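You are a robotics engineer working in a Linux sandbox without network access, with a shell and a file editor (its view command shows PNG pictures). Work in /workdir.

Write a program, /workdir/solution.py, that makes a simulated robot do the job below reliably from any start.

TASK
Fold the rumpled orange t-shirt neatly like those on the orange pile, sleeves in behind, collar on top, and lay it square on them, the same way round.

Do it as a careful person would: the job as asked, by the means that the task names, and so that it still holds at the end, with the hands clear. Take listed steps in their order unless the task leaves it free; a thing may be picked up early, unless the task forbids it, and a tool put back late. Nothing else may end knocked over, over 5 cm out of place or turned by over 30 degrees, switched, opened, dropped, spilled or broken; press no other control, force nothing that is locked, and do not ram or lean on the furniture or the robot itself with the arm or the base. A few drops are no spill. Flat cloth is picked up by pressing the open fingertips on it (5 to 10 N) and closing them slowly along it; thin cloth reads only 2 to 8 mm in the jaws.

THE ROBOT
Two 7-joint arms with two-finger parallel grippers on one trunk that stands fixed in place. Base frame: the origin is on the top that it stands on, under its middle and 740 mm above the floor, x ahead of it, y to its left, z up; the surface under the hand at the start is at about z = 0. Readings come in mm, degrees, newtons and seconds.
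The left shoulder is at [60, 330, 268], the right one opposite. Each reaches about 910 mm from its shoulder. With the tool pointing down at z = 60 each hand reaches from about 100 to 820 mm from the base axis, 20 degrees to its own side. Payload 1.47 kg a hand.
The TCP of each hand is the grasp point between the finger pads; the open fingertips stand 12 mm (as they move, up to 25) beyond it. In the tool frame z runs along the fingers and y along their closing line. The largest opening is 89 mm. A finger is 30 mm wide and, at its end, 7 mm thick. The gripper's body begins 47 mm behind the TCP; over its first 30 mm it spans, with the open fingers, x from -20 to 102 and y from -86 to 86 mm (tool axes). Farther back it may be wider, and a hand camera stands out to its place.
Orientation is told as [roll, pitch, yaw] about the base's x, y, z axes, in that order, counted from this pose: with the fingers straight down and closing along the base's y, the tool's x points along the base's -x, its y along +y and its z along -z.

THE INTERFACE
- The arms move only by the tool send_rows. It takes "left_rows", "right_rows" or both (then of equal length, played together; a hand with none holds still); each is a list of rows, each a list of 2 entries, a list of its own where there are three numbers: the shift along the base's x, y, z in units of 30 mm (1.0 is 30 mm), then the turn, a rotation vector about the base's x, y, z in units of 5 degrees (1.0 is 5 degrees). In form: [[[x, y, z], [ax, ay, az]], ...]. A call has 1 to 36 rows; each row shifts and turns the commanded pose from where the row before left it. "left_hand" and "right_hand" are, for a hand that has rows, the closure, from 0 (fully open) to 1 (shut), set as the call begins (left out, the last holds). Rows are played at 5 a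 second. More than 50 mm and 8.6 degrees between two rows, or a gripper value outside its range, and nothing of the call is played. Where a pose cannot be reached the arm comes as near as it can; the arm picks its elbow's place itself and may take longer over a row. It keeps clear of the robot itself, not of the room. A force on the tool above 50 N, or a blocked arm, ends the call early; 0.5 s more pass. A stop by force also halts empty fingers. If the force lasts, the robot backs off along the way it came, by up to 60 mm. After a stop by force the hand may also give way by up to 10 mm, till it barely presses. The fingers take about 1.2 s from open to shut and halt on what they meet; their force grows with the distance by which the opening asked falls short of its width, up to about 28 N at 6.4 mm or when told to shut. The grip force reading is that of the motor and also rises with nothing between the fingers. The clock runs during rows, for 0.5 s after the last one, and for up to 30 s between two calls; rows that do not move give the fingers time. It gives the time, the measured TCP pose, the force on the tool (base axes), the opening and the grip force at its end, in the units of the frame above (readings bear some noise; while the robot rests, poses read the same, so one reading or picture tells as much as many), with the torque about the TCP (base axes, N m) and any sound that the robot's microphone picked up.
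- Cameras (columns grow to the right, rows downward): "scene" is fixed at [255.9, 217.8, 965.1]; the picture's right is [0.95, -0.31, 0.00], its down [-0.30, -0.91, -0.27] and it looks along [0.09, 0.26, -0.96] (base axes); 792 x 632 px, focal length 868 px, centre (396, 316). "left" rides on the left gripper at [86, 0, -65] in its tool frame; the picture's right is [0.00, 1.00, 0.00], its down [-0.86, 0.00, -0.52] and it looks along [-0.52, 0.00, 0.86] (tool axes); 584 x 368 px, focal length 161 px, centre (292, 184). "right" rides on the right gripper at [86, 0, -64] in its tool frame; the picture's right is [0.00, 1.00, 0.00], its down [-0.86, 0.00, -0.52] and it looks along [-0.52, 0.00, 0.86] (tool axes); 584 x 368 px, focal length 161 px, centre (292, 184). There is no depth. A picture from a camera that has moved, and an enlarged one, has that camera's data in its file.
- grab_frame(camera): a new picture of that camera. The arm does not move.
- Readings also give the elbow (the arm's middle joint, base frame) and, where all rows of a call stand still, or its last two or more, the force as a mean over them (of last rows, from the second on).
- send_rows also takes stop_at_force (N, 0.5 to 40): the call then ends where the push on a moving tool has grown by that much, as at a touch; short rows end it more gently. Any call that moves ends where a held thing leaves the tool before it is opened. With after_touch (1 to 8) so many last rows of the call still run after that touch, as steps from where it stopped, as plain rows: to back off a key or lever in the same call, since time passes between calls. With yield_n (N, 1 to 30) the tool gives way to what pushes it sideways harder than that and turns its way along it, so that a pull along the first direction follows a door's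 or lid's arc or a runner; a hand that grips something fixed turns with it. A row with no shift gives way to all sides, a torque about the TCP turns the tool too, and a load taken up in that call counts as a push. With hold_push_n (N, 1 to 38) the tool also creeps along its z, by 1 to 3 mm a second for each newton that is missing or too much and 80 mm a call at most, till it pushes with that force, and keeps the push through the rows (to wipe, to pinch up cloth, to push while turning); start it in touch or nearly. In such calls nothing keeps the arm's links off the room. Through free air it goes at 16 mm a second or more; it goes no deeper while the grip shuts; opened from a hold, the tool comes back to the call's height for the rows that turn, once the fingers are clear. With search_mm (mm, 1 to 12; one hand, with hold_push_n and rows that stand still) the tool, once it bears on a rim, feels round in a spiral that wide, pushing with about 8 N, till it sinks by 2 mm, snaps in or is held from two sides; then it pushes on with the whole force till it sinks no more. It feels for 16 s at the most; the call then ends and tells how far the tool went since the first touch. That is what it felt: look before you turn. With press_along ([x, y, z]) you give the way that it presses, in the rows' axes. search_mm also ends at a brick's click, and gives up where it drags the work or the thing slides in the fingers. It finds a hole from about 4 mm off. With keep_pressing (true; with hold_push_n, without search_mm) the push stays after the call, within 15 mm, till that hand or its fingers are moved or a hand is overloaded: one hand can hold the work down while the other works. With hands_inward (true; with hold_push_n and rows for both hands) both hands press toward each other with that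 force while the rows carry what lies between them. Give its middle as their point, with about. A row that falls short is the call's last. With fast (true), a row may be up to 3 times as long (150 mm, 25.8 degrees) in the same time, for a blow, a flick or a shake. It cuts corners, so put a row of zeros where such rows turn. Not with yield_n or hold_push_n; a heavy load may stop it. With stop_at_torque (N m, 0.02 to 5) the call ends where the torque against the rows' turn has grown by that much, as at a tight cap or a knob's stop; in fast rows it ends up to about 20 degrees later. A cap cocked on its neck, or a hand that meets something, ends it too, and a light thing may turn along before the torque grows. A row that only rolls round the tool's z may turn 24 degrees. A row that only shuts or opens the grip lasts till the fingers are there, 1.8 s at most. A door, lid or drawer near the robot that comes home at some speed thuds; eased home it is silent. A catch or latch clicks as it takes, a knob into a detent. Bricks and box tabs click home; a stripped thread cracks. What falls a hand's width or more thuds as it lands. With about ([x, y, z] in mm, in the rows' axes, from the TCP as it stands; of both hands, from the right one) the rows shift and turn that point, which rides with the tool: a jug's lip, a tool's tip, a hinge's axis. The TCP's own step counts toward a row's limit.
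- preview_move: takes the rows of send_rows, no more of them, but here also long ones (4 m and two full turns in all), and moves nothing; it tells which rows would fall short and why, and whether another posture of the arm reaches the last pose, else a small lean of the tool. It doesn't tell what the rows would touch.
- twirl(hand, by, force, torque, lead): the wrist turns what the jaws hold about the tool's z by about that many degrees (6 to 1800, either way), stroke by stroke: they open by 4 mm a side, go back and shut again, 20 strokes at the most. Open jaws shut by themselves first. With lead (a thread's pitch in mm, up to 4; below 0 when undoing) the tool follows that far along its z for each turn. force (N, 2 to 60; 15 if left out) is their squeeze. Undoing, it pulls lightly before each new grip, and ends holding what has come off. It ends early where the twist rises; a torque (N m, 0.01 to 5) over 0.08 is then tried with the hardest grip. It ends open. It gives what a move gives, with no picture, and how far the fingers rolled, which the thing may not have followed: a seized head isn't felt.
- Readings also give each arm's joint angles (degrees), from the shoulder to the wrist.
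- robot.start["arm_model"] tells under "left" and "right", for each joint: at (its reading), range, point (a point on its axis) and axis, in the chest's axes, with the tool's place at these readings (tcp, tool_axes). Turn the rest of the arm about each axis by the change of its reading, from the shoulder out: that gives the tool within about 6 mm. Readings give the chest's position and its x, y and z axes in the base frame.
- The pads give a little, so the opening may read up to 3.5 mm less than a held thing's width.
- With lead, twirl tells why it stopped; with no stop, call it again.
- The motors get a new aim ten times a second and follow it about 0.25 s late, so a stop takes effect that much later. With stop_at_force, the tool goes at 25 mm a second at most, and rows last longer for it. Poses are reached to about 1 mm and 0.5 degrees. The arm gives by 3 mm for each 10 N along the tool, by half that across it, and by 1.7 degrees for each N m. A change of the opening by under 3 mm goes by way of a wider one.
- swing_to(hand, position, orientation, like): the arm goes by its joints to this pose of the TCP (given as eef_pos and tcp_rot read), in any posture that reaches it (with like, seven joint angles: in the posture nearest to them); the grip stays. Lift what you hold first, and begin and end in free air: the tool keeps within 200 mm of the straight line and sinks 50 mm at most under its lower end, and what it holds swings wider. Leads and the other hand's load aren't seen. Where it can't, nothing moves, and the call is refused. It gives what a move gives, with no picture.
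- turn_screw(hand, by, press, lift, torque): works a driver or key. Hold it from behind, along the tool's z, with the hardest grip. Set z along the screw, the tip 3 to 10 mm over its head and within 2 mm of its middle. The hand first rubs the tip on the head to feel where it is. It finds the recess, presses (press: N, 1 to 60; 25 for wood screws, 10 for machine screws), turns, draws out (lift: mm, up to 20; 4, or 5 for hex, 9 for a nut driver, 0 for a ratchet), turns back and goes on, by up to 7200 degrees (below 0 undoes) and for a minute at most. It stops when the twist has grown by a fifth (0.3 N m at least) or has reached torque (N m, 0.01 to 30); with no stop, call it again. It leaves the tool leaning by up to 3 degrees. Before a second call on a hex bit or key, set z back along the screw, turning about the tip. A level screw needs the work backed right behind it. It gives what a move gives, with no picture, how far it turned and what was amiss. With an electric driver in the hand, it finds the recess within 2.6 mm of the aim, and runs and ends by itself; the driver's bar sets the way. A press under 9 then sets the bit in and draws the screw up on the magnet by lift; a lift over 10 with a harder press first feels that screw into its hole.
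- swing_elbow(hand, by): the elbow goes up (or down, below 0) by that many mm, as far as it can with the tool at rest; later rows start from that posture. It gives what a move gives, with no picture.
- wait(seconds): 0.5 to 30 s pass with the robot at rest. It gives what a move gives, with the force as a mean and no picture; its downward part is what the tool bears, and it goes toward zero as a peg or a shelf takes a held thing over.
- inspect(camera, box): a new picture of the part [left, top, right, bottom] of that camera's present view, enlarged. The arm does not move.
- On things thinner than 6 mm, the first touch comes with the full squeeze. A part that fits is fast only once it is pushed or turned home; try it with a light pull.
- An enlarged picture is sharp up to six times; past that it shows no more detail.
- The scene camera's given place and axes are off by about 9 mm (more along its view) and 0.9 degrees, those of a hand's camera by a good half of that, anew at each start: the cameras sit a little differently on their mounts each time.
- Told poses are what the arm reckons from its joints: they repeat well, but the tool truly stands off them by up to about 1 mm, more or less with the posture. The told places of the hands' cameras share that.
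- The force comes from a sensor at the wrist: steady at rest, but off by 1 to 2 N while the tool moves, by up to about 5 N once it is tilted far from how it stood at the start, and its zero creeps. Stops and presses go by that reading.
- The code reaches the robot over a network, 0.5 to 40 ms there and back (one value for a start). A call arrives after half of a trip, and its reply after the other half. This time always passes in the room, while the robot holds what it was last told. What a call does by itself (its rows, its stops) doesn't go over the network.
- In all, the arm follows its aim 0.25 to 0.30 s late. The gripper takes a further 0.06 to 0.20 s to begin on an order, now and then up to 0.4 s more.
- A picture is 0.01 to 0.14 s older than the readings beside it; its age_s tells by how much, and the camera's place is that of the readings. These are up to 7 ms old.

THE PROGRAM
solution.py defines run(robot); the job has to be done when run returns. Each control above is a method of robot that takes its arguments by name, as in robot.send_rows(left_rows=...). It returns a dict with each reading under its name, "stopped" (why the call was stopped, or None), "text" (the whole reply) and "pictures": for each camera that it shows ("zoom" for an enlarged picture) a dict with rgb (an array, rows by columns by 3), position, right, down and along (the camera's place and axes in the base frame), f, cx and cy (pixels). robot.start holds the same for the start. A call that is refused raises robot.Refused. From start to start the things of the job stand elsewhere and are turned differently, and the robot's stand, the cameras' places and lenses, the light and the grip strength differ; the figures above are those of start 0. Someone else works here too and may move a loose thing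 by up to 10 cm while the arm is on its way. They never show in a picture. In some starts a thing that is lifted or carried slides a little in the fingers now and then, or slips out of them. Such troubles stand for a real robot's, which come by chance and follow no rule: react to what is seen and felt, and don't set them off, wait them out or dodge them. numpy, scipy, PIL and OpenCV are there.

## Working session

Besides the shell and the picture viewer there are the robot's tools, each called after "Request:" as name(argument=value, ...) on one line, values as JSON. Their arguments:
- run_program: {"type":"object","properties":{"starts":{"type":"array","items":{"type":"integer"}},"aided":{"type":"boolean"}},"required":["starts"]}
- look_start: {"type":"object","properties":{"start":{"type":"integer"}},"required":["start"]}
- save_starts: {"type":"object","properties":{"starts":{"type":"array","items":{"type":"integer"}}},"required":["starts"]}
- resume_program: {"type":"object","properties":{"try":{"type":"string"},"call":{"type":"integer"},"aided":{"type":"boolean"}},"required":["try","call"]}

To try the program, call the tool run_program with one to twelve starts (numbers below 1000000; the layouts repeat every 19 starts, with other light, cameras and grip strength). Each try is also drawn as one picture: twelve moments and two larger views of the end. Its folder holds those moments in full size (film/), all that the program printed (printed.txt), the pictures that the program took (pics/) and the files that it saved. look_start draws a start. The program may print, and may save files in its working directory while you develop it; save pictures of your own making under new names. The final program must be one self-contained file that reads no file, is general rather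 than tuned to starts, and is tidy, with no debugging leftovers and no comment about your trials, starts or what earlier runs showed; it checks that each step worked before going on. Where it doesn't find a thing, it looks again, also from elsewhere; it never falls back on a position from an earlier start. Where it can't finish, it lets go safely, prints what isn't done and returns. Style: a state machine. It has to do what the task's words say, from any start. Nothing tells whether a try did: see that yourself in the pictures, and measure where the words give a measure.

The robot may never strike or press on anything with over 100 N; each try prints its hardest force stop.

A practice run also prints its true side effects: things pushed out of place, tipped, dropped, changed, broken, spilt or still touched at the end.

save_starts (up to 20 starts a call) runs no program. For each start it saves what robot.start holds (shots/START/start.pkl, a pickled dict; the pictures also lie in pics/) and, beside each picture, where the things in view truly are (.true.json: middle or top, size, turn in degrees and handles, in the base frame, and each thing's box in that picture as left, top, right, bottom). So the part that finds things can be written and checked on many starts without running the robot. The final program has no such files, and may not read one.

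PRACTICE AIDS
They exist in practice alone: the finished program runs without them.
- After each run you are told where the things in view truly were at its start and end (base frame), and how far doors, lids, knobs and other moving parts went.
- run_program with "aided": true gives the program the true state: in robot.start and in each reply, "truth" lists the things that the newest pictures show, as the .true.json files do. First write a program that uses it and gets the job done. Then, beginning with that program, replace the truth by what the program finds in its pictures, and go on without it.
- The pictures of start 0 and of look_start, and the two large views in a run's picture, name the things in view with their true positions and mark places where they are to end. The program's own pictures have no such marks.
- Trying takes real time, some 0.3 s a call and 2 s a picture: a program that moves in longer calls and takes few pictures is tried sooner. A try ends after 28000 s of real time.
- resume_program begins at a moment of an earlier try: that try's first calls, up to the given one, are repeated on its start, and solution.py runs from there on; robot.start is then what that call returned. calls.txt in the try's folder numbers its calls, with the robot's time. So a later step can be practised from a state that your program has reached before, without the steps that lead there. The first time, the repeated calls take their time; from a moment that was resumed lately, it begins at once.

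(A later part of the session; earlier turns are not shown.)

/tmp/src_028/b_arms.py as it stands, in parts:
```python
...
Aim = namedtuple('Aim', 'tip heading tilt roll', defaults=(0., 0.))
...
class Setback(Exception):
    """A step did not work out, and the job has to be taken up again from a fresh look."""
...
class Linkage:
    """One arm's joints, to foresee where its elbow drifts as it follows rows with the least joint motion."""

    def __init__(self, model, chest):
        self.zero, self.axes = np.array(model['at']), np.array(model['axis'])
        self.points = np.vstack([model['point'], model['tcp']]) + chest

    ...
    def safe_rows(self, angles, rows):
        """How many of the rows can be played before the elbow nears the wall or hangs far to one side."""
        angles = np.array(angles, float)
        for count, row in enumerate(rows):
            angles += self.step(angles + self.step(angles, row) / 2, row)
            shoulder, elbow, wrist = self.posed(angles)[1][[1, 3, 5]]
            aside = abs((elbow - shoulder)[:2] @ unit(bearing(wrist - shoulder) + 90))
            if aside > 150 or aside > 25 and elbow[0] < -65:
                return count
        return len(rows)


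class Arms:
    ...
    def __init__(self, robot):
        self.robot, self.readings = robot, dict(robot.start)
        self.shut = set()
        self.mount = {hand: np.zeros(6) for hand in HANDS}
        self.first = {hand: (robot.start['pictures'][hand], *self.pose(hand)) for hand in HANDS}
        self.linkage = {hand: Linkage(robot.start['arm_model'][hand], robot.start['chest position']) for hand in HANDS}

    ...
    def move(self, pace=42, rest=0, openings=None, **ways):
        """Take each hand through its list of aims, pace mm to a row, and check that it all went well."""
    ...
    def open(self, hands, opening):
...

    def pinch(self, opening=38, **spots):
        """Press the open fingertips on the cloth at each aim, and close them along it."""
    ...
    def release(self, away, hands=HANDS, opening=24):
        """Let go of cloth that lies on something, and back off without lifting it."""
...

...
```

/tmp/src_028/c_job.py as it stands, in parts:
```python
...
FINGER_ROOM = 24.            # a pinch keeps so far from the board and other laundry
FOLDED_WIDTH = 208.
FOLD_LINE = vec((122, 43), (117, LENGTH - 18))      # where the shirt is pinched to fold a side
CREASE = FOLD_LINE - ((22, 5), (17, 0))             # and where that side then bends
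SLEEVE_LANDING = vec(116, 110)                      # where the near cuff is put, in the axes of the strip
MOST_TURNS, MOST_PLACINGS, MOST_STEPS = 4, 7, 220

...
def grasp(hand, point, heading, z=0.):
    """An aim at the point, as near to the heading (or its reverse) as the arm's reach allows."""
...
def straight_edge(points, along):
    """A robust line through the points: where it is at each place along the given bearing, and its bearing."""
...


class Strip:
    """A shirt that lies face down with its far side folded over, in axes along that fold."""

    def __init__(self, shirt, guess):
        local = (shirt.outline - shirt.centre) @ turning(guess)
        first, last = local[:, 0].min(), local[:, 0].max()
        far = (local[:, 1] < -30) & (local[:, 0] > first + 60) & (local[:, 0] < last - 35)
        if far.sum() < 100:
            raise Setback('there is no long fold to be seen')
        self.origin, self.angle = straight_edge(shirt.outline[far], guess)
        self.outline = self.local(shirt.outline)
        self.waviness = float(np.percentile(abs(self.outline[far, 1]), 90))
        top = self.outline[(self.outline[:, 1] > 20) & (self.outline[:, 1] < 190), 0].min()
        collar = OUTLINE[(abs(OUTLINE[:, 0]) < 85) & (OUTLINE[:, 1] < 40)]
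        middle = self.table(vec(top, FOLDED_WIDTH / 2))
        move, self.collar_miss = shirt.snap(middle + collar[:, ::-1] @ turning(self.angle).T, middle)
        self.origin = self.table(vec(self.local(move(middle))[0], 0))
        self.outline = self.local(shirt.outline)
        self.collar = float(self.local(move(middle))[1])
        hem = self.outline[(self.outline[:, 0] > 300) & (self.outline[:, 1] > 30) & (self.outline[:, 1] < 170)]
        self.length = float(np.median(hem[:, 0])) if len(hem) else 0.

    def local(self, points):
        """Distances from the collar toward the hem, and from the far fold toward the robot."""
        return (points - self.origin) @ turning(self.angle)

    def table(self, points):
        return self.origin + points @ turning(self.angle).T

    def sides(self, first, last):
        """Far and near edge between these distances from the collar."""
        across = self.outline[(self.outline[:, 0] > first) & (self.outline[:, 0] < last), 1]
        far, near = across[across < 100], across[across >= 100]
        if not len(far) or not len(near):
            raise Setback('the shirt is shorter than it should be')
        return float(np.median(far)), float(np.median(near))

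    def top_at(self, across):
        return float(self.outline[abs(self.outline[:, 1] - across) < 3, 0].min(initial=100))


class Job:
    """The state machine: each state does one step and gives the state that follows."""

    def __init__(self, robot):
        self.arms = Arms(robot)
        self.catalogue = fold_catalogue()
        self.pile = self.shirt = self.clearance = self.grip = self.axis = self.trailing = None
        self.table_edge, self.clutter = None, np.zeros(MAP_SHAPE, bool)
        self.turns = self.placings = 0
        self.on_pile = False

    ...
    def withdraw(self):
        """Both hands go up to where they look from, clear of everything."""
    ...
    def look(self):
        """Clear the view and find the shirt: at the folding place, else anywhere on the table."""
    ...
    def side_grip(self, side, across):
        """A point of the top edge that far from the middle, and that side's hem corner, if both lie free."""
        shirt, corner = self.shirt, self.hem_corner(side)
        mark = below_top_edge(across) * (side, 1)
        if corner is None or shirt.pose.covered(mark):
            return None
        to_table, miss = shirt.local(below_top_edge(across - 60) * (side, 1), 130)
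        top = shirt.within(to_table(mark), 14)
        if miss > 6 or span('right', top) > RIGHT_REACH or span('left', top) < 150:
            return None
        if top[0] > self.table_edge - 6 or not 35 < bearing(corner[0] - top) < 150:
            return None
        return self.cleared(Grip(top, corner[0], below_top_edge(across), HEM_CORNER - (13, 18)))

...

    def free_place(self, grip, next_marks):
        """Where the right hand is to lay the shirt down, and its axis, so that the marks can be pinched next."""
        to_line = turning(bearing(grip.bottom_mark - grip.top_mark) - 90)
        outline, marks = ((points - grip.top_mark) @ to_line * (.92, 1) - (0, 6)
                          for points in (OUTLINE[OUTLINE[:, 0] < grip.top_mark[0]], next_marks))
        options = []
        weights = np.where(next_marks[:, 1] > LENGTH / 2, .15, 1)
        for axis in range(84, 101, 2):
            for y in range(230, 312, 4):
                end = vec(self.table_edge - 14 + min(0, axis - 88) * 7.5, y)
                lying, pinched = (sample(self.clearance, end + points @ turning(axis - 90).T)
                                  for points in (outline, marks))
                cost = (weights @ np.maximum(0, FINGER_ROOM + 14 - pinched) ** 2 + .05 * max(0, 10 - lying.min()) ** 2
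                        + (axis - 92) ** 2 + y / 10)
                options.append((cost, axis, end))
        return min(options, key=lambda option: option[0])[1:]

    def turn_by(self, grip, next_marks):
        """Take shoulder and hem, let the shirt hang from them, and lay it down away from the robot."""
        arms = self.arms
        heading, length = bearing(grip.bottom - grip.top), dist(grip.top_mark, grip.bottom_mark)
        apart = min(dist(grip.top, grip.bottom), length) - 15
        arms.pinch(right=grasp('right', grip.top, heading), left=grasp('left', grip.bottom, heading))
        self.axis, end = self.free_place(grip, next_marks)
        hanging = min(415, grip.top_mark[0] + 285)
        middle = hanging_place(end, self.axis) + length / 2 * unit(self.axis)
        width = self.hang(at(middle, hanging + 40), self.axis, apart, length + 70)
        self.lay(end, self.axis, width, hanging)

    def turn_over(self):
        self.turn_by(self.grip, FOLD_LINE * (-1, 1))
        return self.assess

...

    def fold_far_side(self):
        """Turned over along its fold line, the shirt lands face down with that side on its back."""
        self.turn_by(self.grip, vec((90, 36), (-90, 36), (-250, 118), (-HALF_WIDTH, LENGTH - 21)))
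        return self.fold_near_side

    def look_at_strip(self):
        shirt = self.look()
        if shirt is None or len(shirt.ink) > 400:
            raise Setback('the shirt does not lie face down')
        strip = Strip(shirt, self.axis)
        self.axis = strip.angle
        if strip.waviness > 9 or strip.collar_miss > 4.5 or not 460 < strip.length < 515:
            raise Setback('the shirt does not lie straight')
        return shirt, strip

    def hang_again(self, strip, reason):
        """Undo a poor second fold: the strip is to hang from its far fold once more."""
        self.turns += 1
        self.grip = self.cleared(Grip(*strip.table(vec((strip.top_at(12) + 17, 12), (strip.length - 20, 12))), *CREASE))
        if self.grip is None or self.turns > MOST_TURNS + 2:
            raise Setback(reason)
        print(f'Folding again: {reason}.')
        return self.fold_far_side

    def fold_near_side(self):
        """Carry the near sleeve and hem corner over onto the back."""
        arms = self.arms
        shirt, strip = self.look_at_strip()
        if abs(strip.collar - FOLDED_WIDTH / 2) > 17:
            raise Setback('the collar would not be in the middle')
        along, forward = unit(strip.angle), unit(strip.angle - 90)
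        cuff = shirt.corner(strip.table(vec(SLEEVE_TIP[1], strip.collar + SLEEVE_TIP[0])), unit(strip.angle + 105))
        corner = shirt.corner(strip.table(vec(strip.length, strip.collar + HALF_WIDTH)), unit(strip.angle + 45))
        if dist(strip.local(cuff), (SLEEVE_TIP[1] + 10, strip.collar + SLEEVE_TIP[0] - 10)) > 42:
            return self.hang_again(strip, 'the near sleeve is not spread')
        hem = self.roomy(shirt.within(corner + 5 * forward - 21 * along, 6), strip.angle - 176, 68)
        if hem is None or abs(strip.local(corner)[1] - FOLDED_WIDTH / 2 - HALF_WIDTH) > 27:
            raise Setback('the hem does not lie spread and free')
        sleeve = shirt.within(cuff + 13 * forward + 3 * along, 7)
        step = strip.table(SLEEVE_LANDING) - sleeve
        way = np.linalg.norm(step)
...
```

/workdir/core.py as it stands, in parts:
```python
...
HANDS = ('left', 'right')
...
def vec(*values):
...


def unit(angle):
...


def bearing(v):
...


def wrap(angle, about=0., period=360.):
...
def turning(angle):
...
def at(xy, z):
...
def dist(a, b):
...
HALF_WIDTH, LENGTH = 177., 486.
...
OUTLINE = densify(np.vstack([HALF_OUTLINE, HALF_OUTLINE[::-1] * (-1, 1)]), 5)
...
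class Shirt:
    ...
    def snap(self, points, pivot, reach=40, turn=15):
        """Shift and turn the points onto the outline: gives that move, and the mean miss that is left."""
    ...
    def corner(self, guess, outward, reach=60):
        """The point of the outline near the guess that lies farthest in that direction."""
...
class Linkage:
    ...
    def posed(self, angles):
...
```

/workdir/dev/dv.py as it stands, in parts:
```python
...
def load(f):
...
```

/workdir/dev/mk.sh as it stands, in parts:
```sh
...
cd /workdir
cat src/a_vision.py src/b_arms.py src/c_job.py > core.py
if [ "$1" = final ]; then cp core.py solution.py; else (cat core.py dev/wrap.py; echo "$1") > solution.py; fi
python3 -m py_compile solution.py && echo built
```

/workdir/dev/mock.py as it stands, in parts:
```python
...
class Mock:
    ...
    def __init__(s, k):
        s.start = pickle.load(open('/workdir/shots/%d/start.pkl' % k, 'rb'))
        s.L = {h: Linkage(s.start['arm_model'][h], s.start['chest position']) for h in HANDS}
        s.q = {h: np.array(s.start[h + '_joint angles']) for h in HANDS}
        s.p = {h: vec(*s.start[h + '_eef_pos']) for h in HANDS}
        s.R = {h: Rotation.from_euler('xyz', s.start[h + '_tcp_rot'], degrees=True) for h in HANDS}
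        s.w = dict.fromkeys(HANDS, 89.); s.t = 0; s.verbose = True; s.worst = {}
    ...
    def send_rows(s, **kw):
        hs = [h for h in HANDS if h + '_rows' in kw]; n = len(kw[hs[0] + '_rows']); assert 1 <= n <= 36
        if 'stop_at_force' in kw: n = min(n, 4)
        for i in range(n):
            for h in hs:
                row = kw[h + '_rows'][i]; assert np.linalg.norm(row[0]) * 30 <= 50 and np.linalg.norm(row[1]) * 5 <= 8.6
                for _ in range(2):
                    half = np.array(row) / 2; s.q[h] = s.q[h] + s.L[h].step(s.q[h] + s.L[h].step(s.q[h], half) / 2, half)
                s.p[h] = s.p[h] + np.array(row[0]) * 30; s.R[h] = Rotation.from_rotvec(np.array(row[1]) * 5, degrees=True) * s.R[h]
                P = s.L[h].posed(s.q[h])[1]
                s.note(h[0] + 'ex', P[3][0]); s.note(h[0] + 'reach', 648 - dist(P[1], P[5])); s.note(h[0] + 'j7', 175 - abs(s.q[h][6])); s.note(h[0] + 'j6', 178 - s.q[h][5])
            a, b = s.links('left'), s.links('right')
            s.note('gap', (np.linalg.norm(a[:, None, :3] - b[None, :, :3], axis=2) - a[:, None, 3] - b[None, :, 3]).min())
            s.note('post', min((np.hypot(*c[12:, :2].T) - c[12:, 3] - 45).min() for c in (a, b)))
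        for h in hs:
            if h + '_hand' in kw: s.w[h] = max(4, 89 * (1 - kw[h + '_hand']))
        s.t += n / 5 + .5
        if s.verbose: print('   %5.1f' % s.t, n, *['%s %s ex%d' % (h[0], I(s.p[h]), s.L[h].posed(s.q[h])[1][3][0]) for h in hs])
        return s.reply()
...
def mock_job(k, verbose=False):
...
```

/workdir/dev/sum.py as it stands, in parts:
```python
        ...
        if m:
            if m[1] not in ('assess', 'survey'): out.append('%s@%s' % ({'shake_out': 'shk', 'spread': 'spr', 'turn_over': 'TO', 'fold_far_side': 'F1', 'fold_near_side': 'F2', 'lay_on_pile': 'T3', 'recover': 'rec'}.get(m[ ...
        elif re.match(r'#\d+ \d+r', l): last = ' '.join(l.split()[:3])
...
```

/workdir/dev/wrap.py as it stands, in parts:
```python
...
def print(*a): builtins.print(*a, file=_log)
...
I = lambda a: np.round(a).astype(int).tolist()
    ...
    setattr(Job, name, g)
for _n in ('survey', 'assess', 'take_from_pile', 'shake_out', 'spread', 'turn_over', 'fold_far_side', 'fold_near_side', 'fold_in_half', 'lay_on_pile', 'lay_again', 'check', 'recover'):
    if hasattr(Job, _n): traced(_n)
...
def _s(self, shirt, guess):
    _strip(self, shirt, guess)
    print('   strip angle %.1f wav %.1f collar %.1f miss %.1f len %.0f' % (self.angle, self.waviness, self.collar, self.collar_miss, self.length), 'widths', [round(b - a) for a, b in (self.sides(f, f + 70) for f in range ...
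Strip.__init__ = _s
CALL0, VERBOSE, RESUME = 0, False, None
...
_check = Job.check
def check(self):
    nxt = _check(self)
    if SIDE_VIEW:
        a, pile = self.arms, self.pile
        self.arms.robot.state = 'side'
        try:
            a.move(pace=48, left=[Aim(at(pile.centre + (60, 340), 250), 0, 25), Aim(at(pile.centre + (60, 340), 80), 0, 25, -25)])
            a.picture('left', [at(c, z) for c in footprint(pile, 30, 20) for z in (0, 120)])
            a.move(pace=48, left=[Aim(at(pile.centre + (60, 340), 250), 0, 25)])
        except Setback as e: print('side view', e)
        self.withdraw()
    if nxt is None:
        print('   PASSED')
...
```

View /workdir/pics/b.jpg

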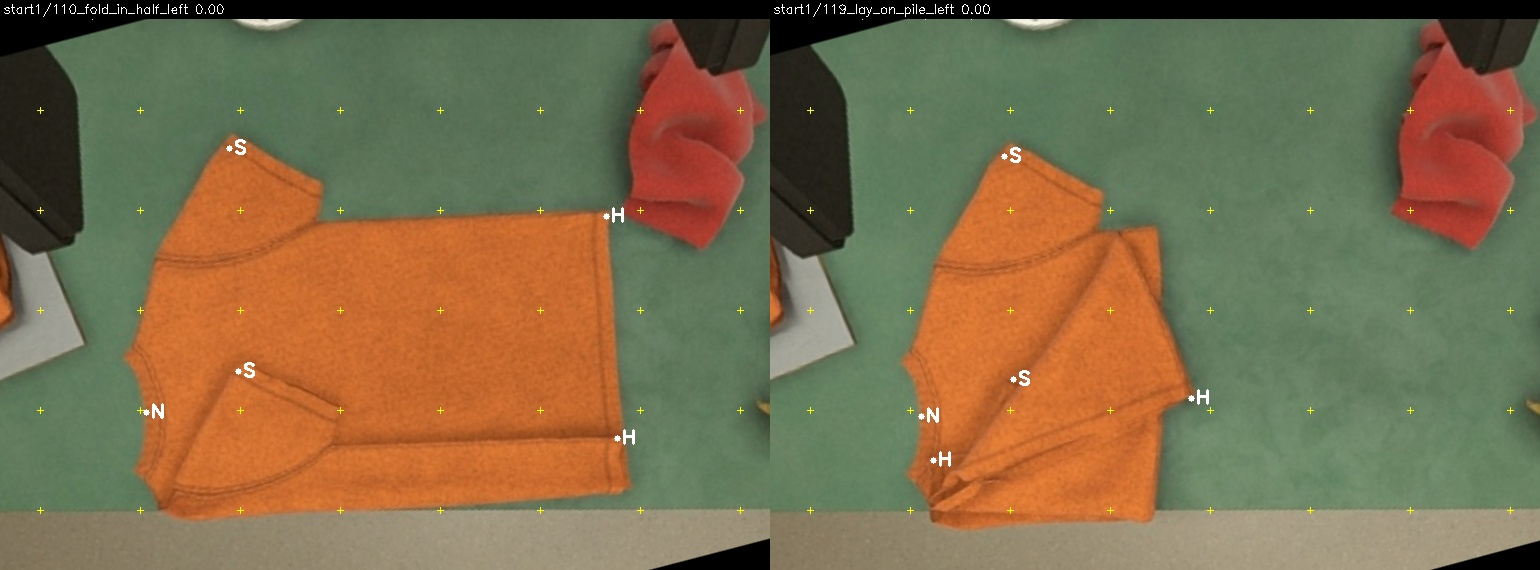

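```bash
cd /workdir; python3 - <<'EOF'
import re
p='src/c_job.py'; s=open(p).read()
def rep(a,b,n=1):
    global s
    assert s.count(a)>=1,a
    s=s.replace(a,b) if n==0 else s.replace(a,b,n)
rep('''FOLDED_WIDTH = 208.
FOLD_LINE = vec((122, 43), (117, LENGTH - 18))      # where the shirt is pinched to fold a side
CREASE = FOLD_LINE - ((22, 5), (17, 0))             # and where that side then bends
SLEEVE_LANDING = vec(116, 110)                      # where the near cuff is put, in the axes of the strip
''','''FOLD_LINE = vec((113, 40), (109, LENGTH - 18))      # where the shirt is pinched to fold a side
CREASE = FOLD_LINE - ((15, 4), (11, 0))             # and where that side then bends
''')
a=s.index('class Strip:'); b=s.index('class Job:')
s=s[:a]+'''class Strip:
    """A shirt that lies face down with its far side folded over, in axes along that crease."""

    def __init__(self, shirt, guess):
        s, t = ((shirt.outline - shirt.centre) @ turning(guess)).T
        far = t < t.min() + 70
        far &= (s > s[far].min() + 50) & (s < s[far].max() - 35)
        if far.sum() < 100:
            raise Setback('there is no long crease to be seen')
        self.origin, self.angle = straight_edge(shirt.outline[far], guess)
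        self.outline = self.local(shirt.outline)
        self.waviness = float(np.percentile(abs(self.outline[far, 1]), 90))
        collar = OUTLINE[(abs(OUTLINE[:, 0]) < 85) & (OUTLINE[:, 1] < 40)]
        middle = self.table(vec(min(self.ends(across)[0] for across in range(20, 190, 5)), CREASE[0, 0]))
        move, self.collar_miss = shirt.snap(middle + collar[:, ::-1] @ turning(self.angle).T, middle)
        top, self.collar = self.local(move(middle))
        self.origin = self.table(vec(top, 0))
        self.outline = self.local(shirt.outline)

    def local(self, points):
        """Distances from the collar toward the hem, and from the crease toward the robot."""
        return (points - self.origin) @ turning(self.angle)

    def table(self, points):
        return self.origin + points @ turning(self.angle).T

    def ends(self, across):
        """Where the cloth begins and ends at that distance from the crease."""
        along = self.outline[abs(self.outline[:, 1] - across) < 3, 0]
        if len(along) < 2:
            raise Setback('the shirt is narrower than it should be')
        return float(along.min()), float(along.max())

    def width(self, first, last):
        """The width between these distances from the collar."""
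        along, across = self.outline.T
        near = across[(along > first) & (along < last) & (across > 100)]
        return float(np.median(near)) if len(near) else 0.


'''+s[b:]
rep("not 35 < bearing(corner[0] - top) < 150","not -65 < bearing(corner[0] - top) < 150")
rep('''    def free_place(self, grip, next_marks):''','''    def free_place(self, grip, next_marks, margin):''')
rep("end = vec(self.table_edge - 14 + min","end = vec(self.table_edge - margin + min")
rep("def turn_by(self, grip, next_marks):","def turn_by(self, grip, next_marks, margin):")
rep("self.free_place(grip, next_marks)","self.free_place(grip, next_marks, margin)")
rep("self.turn_by(self.grip, FOLD_LINE * (-1, 1))","self.turn_by(self.grip, FOLD_LINE * (-1, 1), 14)")
a=s.index('    def fold_far_side(self):'); b=s.index('    def check(self):')
s=s[:a]+'''    def fold_far_side(self):
        """Turned over along its fold line, the shirt lands face down with that side on its back."""
        self.turn_by(self.grip, CREASE - (10, 0), 34)
        return self.fold_in_half

    def look_at_strip(self):
        shirt = self.look()
        if shirt is None or len(shirt.ink) > 400:
            raise Setback('the shirt does not lie face down')
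        strip = Strip(shirt, self.axis)
        self.axis = strip.angle
        if strip.waviness > 9 or strip.collar_miss > 4.5:
            raise Setback('the shirt does not lie straight')
        return strip

    def fold_in_half(self):
        """Carry the hem end of the crease over to the shoulder."""
        arms, strip = self.arms, self.look_at_strip()
        shoulder, hem = strip.ends(16)
        middle = strip.width(400, 470) - HALF_WIDTH
        if not 455 < hem < 520 or abs(middle - strip.collar) > 22:
            raise Setback('the crease does not run along the shirt')
        if abs(strip.collar - CREASE[0, 0]) > 20:
            raise Setback('the collar would not be in the middle')
        self.collar = strip.collar
        start, end = strip.table(vec((hem - 14, 16), (shoulder + 38, 20)))
        heading = strip.angle - 90
        arms.pinch(46, left=Aim(at(start, 0), heading))
        arms.move(pace=26, left=[Aim(at(start + share * (end - start), z), heading)
                                 for share, z in ((.03, 40), (.3, 150), (.6, 150), (.9, 65), (1, 22))])
        arms.release(-unit(strip.angle), ['left'])
        return self.lift_by_crease

    def carry(self, pace, *stations, rest=0):
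        """Take the held crease through the stations (middle, axis, lean); the hands lean apart to make room."""
        ways = {'left': [], 'right': []}
        for middle, axis, lean in stations:
            half = at(self.apart / 2 * unit(axis), 0)
            ways['left'].append(Aim(middle + half, axis, LEAN[2], LEAN[3] * lean))
            ways['right'].append(Aim(middle - half, axis, LEAN[0], LEAN[1] * lean))
        self.arms.move(pace, rest, **ways)

    def lift_by_crease(self):
        """Pinch both halves at the ends of the crease and let the shirt hang from it."""
        arms, strip = self.arms, self.look_at_strip()
        shoulder, fold = strip.ends(14)
        if not 230 < fold < 280:
            raise Setback('the shirt is not folded in half')
        places = vec((max(shoulder, 22) + 21, 14), (fold - 20, 14))
        self.apart, self.overhang = dist(*places), places[0, 0] - (fold - places[1, 0])
        top, bottom = strip.table(places)
        arms.pinch(44, right=grasp('right', top, strip.angle, 6)._replace(tilt=LEAN[0]),
                   left=Aim(at(bottom, 6), strip.angle, LEAN[2]))
        if min(arms.readings[hand + '_gripper_width'] for hand in HANDS) < BOTH_HALVES:
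            raise Setback('only one half was caught')
        middle, back = (top + bottom) / 2, unit(strip.angle + 90)
        self.carry(32, (at(middle + 20 * back, 100), 85, 0), (at(middle + 100 * back, self.pile.top + 390), 80, .3))
        return self.lay_on_pile

    def station(self, across, height):
        pile = self.pile
        place = pile.centre + turning(pile.angle) @ vec(self.overhang / 2 - 6, across)
        return at(place, pile.top + height), pile.angle, 1

    def lay_on_pile(self):
        """Lay the near side on the pile, and the front back over it so that the print is on top."""
        width = np.clip(2 * self.collar + 16, 202, 222)
        under, over = 289 - 1.5 * width, width / 2 - 121
        first = self.station(90 + under, 400)
        self.carry(32, *TURN(self, first), first, rest=2)
        self.placings += 1
        self.carry(20, *(self.station(across + under, height)
                         for across, height in ((90, 375), (-30, 280), (-135, 205), (-90, 175), (-30, 135))),
                   *(self.station(across + over, height) for across, height in ((0, 120), (60, 65), (88, 28))))
        self.arms.release(unit(self.pile.angle + 90))
        return self.check

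'''+s[b:]
rep("MOST_TURNS, MOST_PLACINGS","BOTH_HALVES = 4.6            # the jaws read at least this much on both halves of the crease\nLEAN = [12, 8, -10, -40]\nTURN = lambda self, first: [(vec(450, first[0][1] + 90, first[0][2]), 60, .8)]\nMOST_TURNS, MOST_PLACINGS")
rep("        self.turns = self.placings = 0\n","        self.collar = self.apart = self.overhang = None\n        self.turns = self.placings = 0\n")
open(p,'w').write(s)
p='src/b_arms.py'; s=open(p).read()
rep('''    def __init__(self, model, chest):
''','''    def __init__(self, model, chest, outward):
        self.outward = outward
''')
rep('''            aside = abs((elbow - shoulder)[:2] @ unit(bearing(wrist - shoulder) + 90))
            if aside > 150 or aside > 25 and elbow[0] < -65:''','''            aside = (elbow - shoulder)[:2] @ unit(bearing(wrist - shoulder) + self.outward)
            if not -80 < aside < 150 or abs(aside) > 25 and elbow[0] < -65:''')
rep('''        self.linkage = {hand: Linkage(robot.start['arm_model'][hand], robot.start['chest position']) for hand in HANDS}''','''        self.linkage = {hand: Linkage(robot.start['arm_model'][hand], robot.start['chest position'], outward)
                        for hand, outward in zip(HANDS, (90, -90))}''')
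open(p,'w').write(s)
p='dev/mock.py'; s=open(p).read()
rep("s.start['chest position']) for h in HANDS}","s.start['chest position'], 90) for h in HANDS}")
open(p,'w').write(s)
p='dev/wrap.py'; s=open(p).read()
rep("'fold_near_side', 'fold_in_half',","'fold_in_half', 'lift_by_crease',")
a=s.index("    print('   strip angle"); b=s.index("Strip.__init__ = _s")
s=s[:a]+"    print('   strip angle %.1f wav %.1f collar %.1f miss %.1f' % (self.angle, self.waviness, self.collar, self.collar_miss), 'ends', I(self.ends(15)), 'widths', [round(self.width(f, f + 70)) for f in range(50, 420, 70)])\n"+s[b:]
open(p,'w').write(s)
p='dev/sum.py'; s=open(p).read()
rep("'fold_near_side': 'F2', 'lay_on_pile': 'T3'","'fold_in_half': 'H', 'lift_by_crease': 'lift', 'lay_on_pile': 'J'")
open(p,'w').write(s)
EOF
dev/mk.sh "" ; cat dev/ov.py | head -30
cat > dev/mj2.py <<'EOF'
from mock import *
import mock, dv, warnings
from ov import *
dA = load('/workdir/runs/030_start1/110_fold_in_half_left.pkl'); dB = load('/workdir/runs/030_start1/119_lay_on_pile_left.pkl')
def shirt_of(d):
    m, job = mock_job(1); job.cam = d['cam']; job.pile = d['pile']; return job.look()
A, B = shirt_of(dA), shirt_of(dB)
def moved(sh, dx):
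    import copy; s = copy.copy(sh); return s
SA, SB = Strip(A, 92), Strip(B, 93)
SA.origin = SA.origin - (25, 0); SB.origin = SB.origin - (25, 0)
def trial(k, shift=(0, 0), verbose=False, turn=0):
    m, job = mock_job(k, verbose); job.pile = job.pile._replace(centre=job.pile.centre + shift, angle=job.pile.angle + turn)
    out = []
    for name, st in (('fold_in_half', SA), ('lift_by_crease', SB), ('lay_on_pile', SB)):
        job.look_at_strip = lambda: (job.withdraw(), st)[1]
        m.worst = {}; getattr(job, name)(); out.append(dict(m.worst))
    m.worst = {}; job.faults = lambda c: []; job.cam = None; job.check(); out.append(dict(m.worst))
    return job, out
if __name__ == '__main__':
    for S in (SA, SB): print(S.angle, S.waviness, S.collar, S.collar_miss, S.ends(14), S.width(400, 470))
    for k in range(19):
        job, out = trial(k)
        print(k, I(job.pile.centre), job.pile.angle, out[2], 'check', {k: out[3].get(k) for k in ('gap', 'post', 'swings')})
    print(out)
EOF
sed -i 's/max(4, 89/max(6, 89/' dev/mock.py; cd dev; python3 mj2.py
```

```text
built
from dv import *
_cat = []
def job_of(d):
    j = Job.__new__(Job); j.pile, j.table_edge, j.axis = d['pile'], d['edge'], d['axis']
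    if not _cat: _cat.extend(fold_catalogue())
    j.catalogue = _cat
    j.shirt, v = j.find_shirt(d['cam']); j.clutter = np.zeros(MAP_SHAPE, bool); j.map_clutter(v)
    return j, v
def overlay(d, j, view, fit=True, x0=130, x1=680, y0=130, y1=850, scale=1, marks=()):
    im = view.camera.plan(view.z)[..., ::-1].transpose(1, 0, 2).copy()
    P = lambda p: np.round((np.asarray(p)[..., :2] - MAP_ORIGIN)[..., ::-1]).astype(np.int32)
    s = j.shirt
    if s is not None and s.pose is not None and fit:
        for l, c in zip(s.pose.layers(), ((255, 255, 0), (255, 0, 255))):
            if len(l) > 2: cv2.polylines(im, [P(l)], True, c, 1)
    for t in d['truth'] or []:
        if t['name'] == 'orange t-shirt':
            for n, p in zip(('H', 'H', 'S', 'S', 'N'), t['own_corners'] + [t['neck']]):
                cv2.circle(im, tuple(P(p).tolist()), 3, (255, 255, 255), -1); cv2.putText(im, n, tuple((P(p) + 5).tolist()), 0, .6, (255, 255, 255), 2)
    for p in marks: cv2.circle(im, tuple(P(p).tolist()), 6, (255, 0, 0), 2)
    for x in range(0, 720, 100):
        for y in range(-400, 920, 100): cv2.drawMarker(im, (y + 400, x), (0, 255, 255), cv2.MARKER_CROSS, 6, 1)
    im = im[x0:x1, y0 + 400:y1 + 400].copy()
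    if scale != 1: im = cv2.resize(im, None, fx=scale, fy=scale, interpolation=cv2.INTER_AREA)
    cv2.putText(im, d['name'] + (' %.3f' % s.fit if s is not None else ''), (5, 15), 0, .5, (255, 255, 255), 1)
    return im
if __name__ == '__main__':
    ims = []
    for f in files(sys.argv[3:]):
        d = load(f); j, v = job_of(d)
93.4219048489768 1.6635291647772243 110.21735700952902 2.2712972164154053 (27.324262720008484, 500.0346133729069) 286.4055803320945
93.33580417216268 1.4931650496384732 114.20564191891157 2.330756664276123 (22.46467408693897, 248.0726392749685) 0.0
0 [322, 51] -14.0 {'lex': -16, 'lreach': 97, 'lj7': 114, 'lj6': 73, 'rex': -95, 'rreach': 43, 'rj7': 49, 'rj6': 86, 'gap': 32, 'post': -36, 'swings': -6} check {'gap': 70, 'post': 72, 'swings': None}
1 [346, -30] 23.0 {'lex': -18, 'lreach': 123, 'lj7': 110, 'lj6': 89, 'rex': -31, 'rreach': 50, 'rj7': 138, 'rj6': 86, 'gap': 67, 'post': 99} check {'gap': 98, 'post': 99, 'swings': None}
2 [315, 46] 22.0 {'lex': -54, 'lreach': 127, 'lj7': 114, 'lj6': 90, 'rex': -8, 'rreach': 43, 'rj7': 117, 'rj6': 88, 'gap': 66, 'post': 63} check {'gap': 94, 'post': 63, 'swings': None}
3 [358, -52] -12.0 {'lex': -16, 'lreach': 64, 'lj7': 116, 'lj6': 83, 'rex': -33, 'rreach': 51, 'rj7': 86, 'rj6': 82, 'gap': 32, 'post': 116} check {'gap': 78, 'post': 116, 'swings': None}
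4 [317, 57] 24.0 {'lex': -61, 'lreach': 126, 'lj7': 116, 'lj6': 89, 'rex': -4, 'rreach': 42, 'rj7': 119, 'rj6': 87, 'gap': 67, 'post': 64} check {'gap': 93, 'post': 64, 'swings': None}
5 [358, 79] 10.0 {'lex': -3, 'lreach': 125, 'lj7': 120, 'lj6': 81, 'rex': 2, 'rreach': 42, 'rj7': 104, 'rj6': 88, 'gap': 61, 'post': 88} check {'gap': 79, 'post': 88, 'swings': None}
6 [310, -71] -28.0 {'lex': -6, 'lreach': 40, 'lj7': 108, 'lj6': 74, 'rex': -7, 'rreach': 53, 'rj7': 32, 'rj6': 71, 'gap': 36, 'post': -42, 'swings': -2} check {'gap': 71, 'post': 118, 'swings': -1}
7 [316, -56] 22.0 {'lex': -32, 'lreach': 122, 'lj7': 112, 'lj6': 88, 'rex': -45, 'rreach': 52, 'rj7': 130, 'rj6': 79, 'gap': 56, 'post': 87, 'swings': -1} check {'gap': 101, 'post': 87, 'swings': None}
8 [343, 21] -12.0 {'lex': -9, 'lreach': 85, 'lj7': 106, 'lj6': 74, 'rex': -8, 'rreach': 45, 'rj7': 77, 'rj6': 85, 'gap': 34, 'post': 90} check {'gap': 72, 'post': 98, 'swings': None}
9 [360, 43] -26.0 {'lex': -15, 'lreach': 38, 'lj7': 115, 'lj6': 65, 'rex': -8, 'rreach': 42, 'rj7': 46, 'rj6': 83, 'gap': 37, 'post': -31, 'swings': -1} check {'gap': 50, 'post': 85, 'swings': None}
10 [313, 26] 19.0 {'lex': -37, 'lreach': 125, 'lj7': 113, 'lj6': 89, 'rex': -29, 'rreach': 42, 'rj7': 116, 'rj6': 84, 'gap': 61, 'post': 61} check {'gap': 95, 'post': 61, 'swings': None}
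11 [356, 24] -17.0 {'lex': -16, 'lreach': 61, 'lj7': 114, 'lj6': 71, 'rex': -3, 'rreach': 44, 'rj7': 74, 'rj6': 85, 'gap': 34, 'post': 98} check {'gap': 64, 'post': 108, 'swings': None}
12 [341, 105] -9.0 {'lex': -2, 'lreach': 100, 'lj7': 118, 'lj6': 70, 'rex': 35, 'rreach': 42, 'rj7': 83, 'rj6': 85, 'gap': 52, 'post': 71} check {'gap': 60, 'post': 72, 'swings': None}
13 [333, 44] 12.0 {'lex': -19, 'lreach': 128, 'lj7': 111, 'lj6': 91, 'rex': -3, 'rreach': 44, 'rj7': 105, 'rj6': 87, 'gap': 61, 'post': 78} check {'gap': 88, 'post': 78, 'swings': None}
14 [354, 44] 16.0 {'lex': -19, 'lreach': 127, 'lj7': 113, 'lj6': 90, 'rex': -12, 'rreach': 44, 'rj7': 114, 'rj6': 87, 'gap': 64, 'post': 90} check {'gap': 88, 'post': 90, 'swings': None}
15 [349, 18] -22.0 {'lex': -18, 'lreach': 51, 'lj7': 114, 'lj6': 69, 'rex': -25, 'rreach': 48, 'rj7': 47, 'rj6': 85, 'gap': 40, 'post': -37, 'swings': -1} check {'gap': 62, 'post': 96, 'swings': None}
16 [314, 68] 24.0 {'lex': -56, 'lreach': 126, 'lj7': 113, 'lj6': 90, 'rex': 5, 'rreach': 42, 'rj7': 118, 'rj6': 88, 'gap': 67, 'post': 62} check {'gap': 92, 'post': 62, 'swings': None}
17 [356, 89] 2.0 {'lex': -3, 'lreach': 122, 'lj7': 119, 'lj6': 77, 'rex': 23, 'rreach': 41, 'rj7': 97, 'rj6': 88, 'gap': 57, 'post': 82} check {'gap': 71, 'post': 82, 'swings': None}
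18 [342, -29] 12.0 {'lex': -17, 'lreach': 121, 'lj7': 115, 'lj6': 87, 'rex': -28, 'rreach': 50, 'rj7': 118, 'rj6': 86, 'gap': 54, 'post': 93} check {'gap': 92, 'post': 93, 'swings': None}
[{'lex': 42, 'lreach': 67, 'lj7': 40, 'lj6': 82, 'rex': 31, 'rreach': 114, 'rj7': 47, 'rj6': 93, 'gap': 232, 'post': 164}, {'lex': 20, 'lreach': 67, 'lj7': 102, 'lj6': 83, 'rex': 31, 'rreach': 41, 'rj7': 89, 'rj6': 99, 'gap': 70, 'post': 174}, {'lex': -17, 'lreach': 121, 'lj7': 115, 'lj6': 87, 'rex': -28, 'rreach': 50, 'rj7': 118, 'rj6': 86, 'gap': 54, 'post': 93}, {'lex': -34, 'lreach': 67, 'lj7': 155, 'lj6': 82, 'gap': 92, 'post': 93, 'rex': 20, 'rreach': 204, 'rj7': 95, 'rj6': 100}]
```

```bash
cd /workdir/dev; sed -i "s/'%s %s ex%d' % (h\[0\], I(s.p\[h\]), s.L\[h\].posed(s.q\[h\])\[1\]\[3\]\[0\])/'%s %s e%s w%s' % (h[0], I(s.p[h]), I(s.L[h].posed(s.q[h])[1][3]), I(s.L[h].posed(s.q[h])[1][5]))/" mock.py; python3 - <<'EOF'
from mj2 import *
sw = Mock.swing_elbow
def swing(s, hand, by):
    e = s.L[hand].posed(s.q[hand])[1][3]; r = sw(s, hand, by); print('   swing', hand, I(e), I(s.L[hand].posed(s.q[hand])[1][3]), I(s.q[hand])); return r
Mock.swing_elbow = swing
for k in (0, 9): trial(k, verbose=True); print()
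EOF
```

```text
     4.9 22 l [439, 500, 590] e[43, 329, 565] w[286, 446, 790] r [350, 12, 346] e[63, -316, 565] w[325, -84, 584]
     8.6 16 l [544, 675, 32] e[254, 440, 465] w[486, 626, 278]
    10.1 5 l [544, 675, 32] e[254, 440, 465] w[486, 626, 278]
    10.8 1 l [544, 675, 32] e[254, 440, 465] w[486, 626, 278]
    15.9 23 l [565, 256, 45] e[223, 310, 516] w[490, 268, 291]
    16.6 1 l [565, 256, 45] e[223, 310, 516] w[490, 268, 291]
    17.9 4 l [566, 234, 125] e[187, 310, 536] w[491, 249, 371]
    21.0 13 l [439, 500, 590] e[37, 343, 565] w[284, 450, 790] r [350, 12, 346] e[63, -316, 565] w[325, -84, 584]
    24.5 15 l [570, 417, 40] e[234, 359, 507] w[499, 427, 288] r [580, 239, 41] e[282, -157, 364] w[500, 83, 230]
    26.0 5 l [570, 417, 40] e[234, 359, 507] w[499, 427, 288] r [580, 239, 41] e[282, -157, 364] w[500, 83, 230]
    26.7 1 l [570, 417, 40] e[234, 359, 507] w[499, 427, 288] r [580, 239, 41] e[282, -157, 364] w[500, 83, 230]
    30.0 14 l [485, 411, 464] e[59, 338, 566] w[370, 440, 694] r [459, 231, 465] e[171, -222, 522] w[388, 36, 619]
    33.9 17 l [427, 88, 469] e[106, 322, 562] w[435, 257, 664] r [255, 112, 475] e[73, -285, 562] w[173, 21, 702]
    36.8 12 l [393, -47, 334] e[103, 304, 561] w[402, 122, 529] r [218, -24, 341] e[-23, -431, 535] w[108, -106, 559]
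   swing right [-23, -431, 535] [31, -448, 540] [76, -34, -1, 133, -20, 74, 95]
    40.9 12 l [376, -115, 284] e[126, 280, 554] w[385, 55, 478] r [198, -91, 291] e[63, -500, 512] w[260, -210, 511]
   swing right [63, -500, 512] [-37, -399, 541] [36, -34, 1, 139, 27, 88, 45]
    43.0 2 l [373, -128, 273] e[132, 274, 551] w[382, 42, 466] r [195, -104, 279] e[-60, -410, 528] w[219, -198, 516]
   swing right [-60, -410, 528] [-55, -415, 529] [37, -39, 1, 144, 24, 84, 46]
    45.1 2 l [373, -126, 271] e[132, 274, 551] w[382, 45, 465] r [193, -100, 277] e[-95, -432, 501] w[155, -186, 514]
   swing right [-95, -432, 501] [-49, -472, 506] [52, -47, 0, 149, 10, 74, 64]
    47.2 2 l [374, -123, 269] e[131, 275, 552] w[383, 47, 463] r [191, -97, 275] e[-77, -480, 486] w[106, -180, 498]
   swing right [-77, -480, 486] [-14, -510, 493] [68, -51, 0, 153, -9, 70, 85]
    49.3 2 l [375, -120, 267] e[131, 276, 552] w[384, 50, 461] r [190, -93, 272] e[-33, -503, 492] w[67, -167, 480]
   swing right [-33, -503, 492] [43, -516, 500] [84, -49, -1, 154, -29, 74, 108]
    55.6 23 l [434, 119, 97] e[179, 301, 539] w[448, 248, 320] r [263, 143, 103] e[87, -206, 537] w[197, 53, 328]
    56.3 1 l [434, 119, 97] e[179, 301, 539] w[448, 248, 320] r [263, 143, 103] e[87, -206, 537] w[197, 53, 328]
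    57.6 4 l [440, 141, 177] e[140, 317, 554] w[451, 277, 396] r [268, 164, 183] e[84, -226, 546] w[199, 75, 407]
    59.7 8 l [400, 330, 353] e[-24, 324, 553] w[324, 329, 600]
    64.0 19 l [439, 500, 590] e[37, 342, 565] w[284, 449, 790] r [350, 12, 346] e[86, -339, 564] w[329, -85, 576]

     4.9 22 l [439, 500, 590] e[47, 321, 565] w[287, 444, 791] r [385, 2, 346] e[81, -314, 565] w[355, -94, 584]
     8.6 16 l [544, 675, 32] e[244, 454, 467] w[483, 630, 279]
    10.1 5 l [544, 675, 32] e[244, 454, 467] w[483, 630, 279]
    10.8 1 l [544, 675, 32] e[244, 454, 467] w[483, 630, 279]
    15.9 23 l [565, 256, 45] e[225, 325, 516] w[491, 273, 292]
    16.6 1 l [565, 256, 45] e[225, 325, 516] w[491, 273, 292]
    17.9 4 l [566, 234, 125] e[189, 320, 536] w[492, 252, 372]
    21.0 13 l [439, 500, 590] e[41, 334, 565] w[285, 447, 790] r [385, 2, 346] e[81, -314, 565] w[355, -94, 584]
    24.5 15 l [570, 417, 40] e[230, 374, 508] w[498, 431, 287] r [580, 239, 41] e[271, -145, 367] w[498, 88, 234]
    26.0 5 l [570, 417, 40] e[230, 374, 508] w[498, 431, 287] r [580, 239, 41] e[271, -145, 367] w[498, 88, 234]
    26.7 1 l [570, 417, 40] e[230, 374, 508] w[498, 431, 287] r [580, 239, 41] e[271, -145, 367] w[498, 88, 234]
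    30.0 14 l [485, 411, 464] e[62, 331, 566] w[370, 439, 694] r [459, 231, 465] e[163, -215, 523] w[386, 37, 621]
    34.3 19 l [471, 57, 468] e[195, 304, 532] w[509, 220, 666] r [307, 116, 475] e[92, -253, 554] w[216, 39, 704]
    38.2 17 l [378, -131, 284] e[165, 264, 538] w[421, 30, 482] r [205, -68, 291] e[-8, -448, 533] w[57, -105, 499]
   swing right [-8, -448, 533] [60, -453, 539] [90, -35, -1, 143, -36, 84, 126]
    44.1 21 l [484, 87, 97] e[238, 298, 504] w[524, 212, 319] r [321, 145, 103] e[85, -185, 527] w[236, 66, 333]
    44.8 1 l [484, 87, 97] e[238, 298, 504] w[524, 212, 319] r [321, 145, 103] e[85, -185, 527] w[236, 66, 333]
    46.1 4 l [494, 106, 177] e[213, 308, 522] w[533, 237, 396] r [331, 165, 183] e[85, -202, 536] w[243, 86, 413]
    48.4 9 l [400, 330, 353] e[-24, 313, 553] w[324, 326, 600]
    52.9 20 l [439, 500, 590] e[40, 337, 565] w[285, 448, 790] r [385, 2, 346] e[93, -328, 564] w[357, -97, 583]
```

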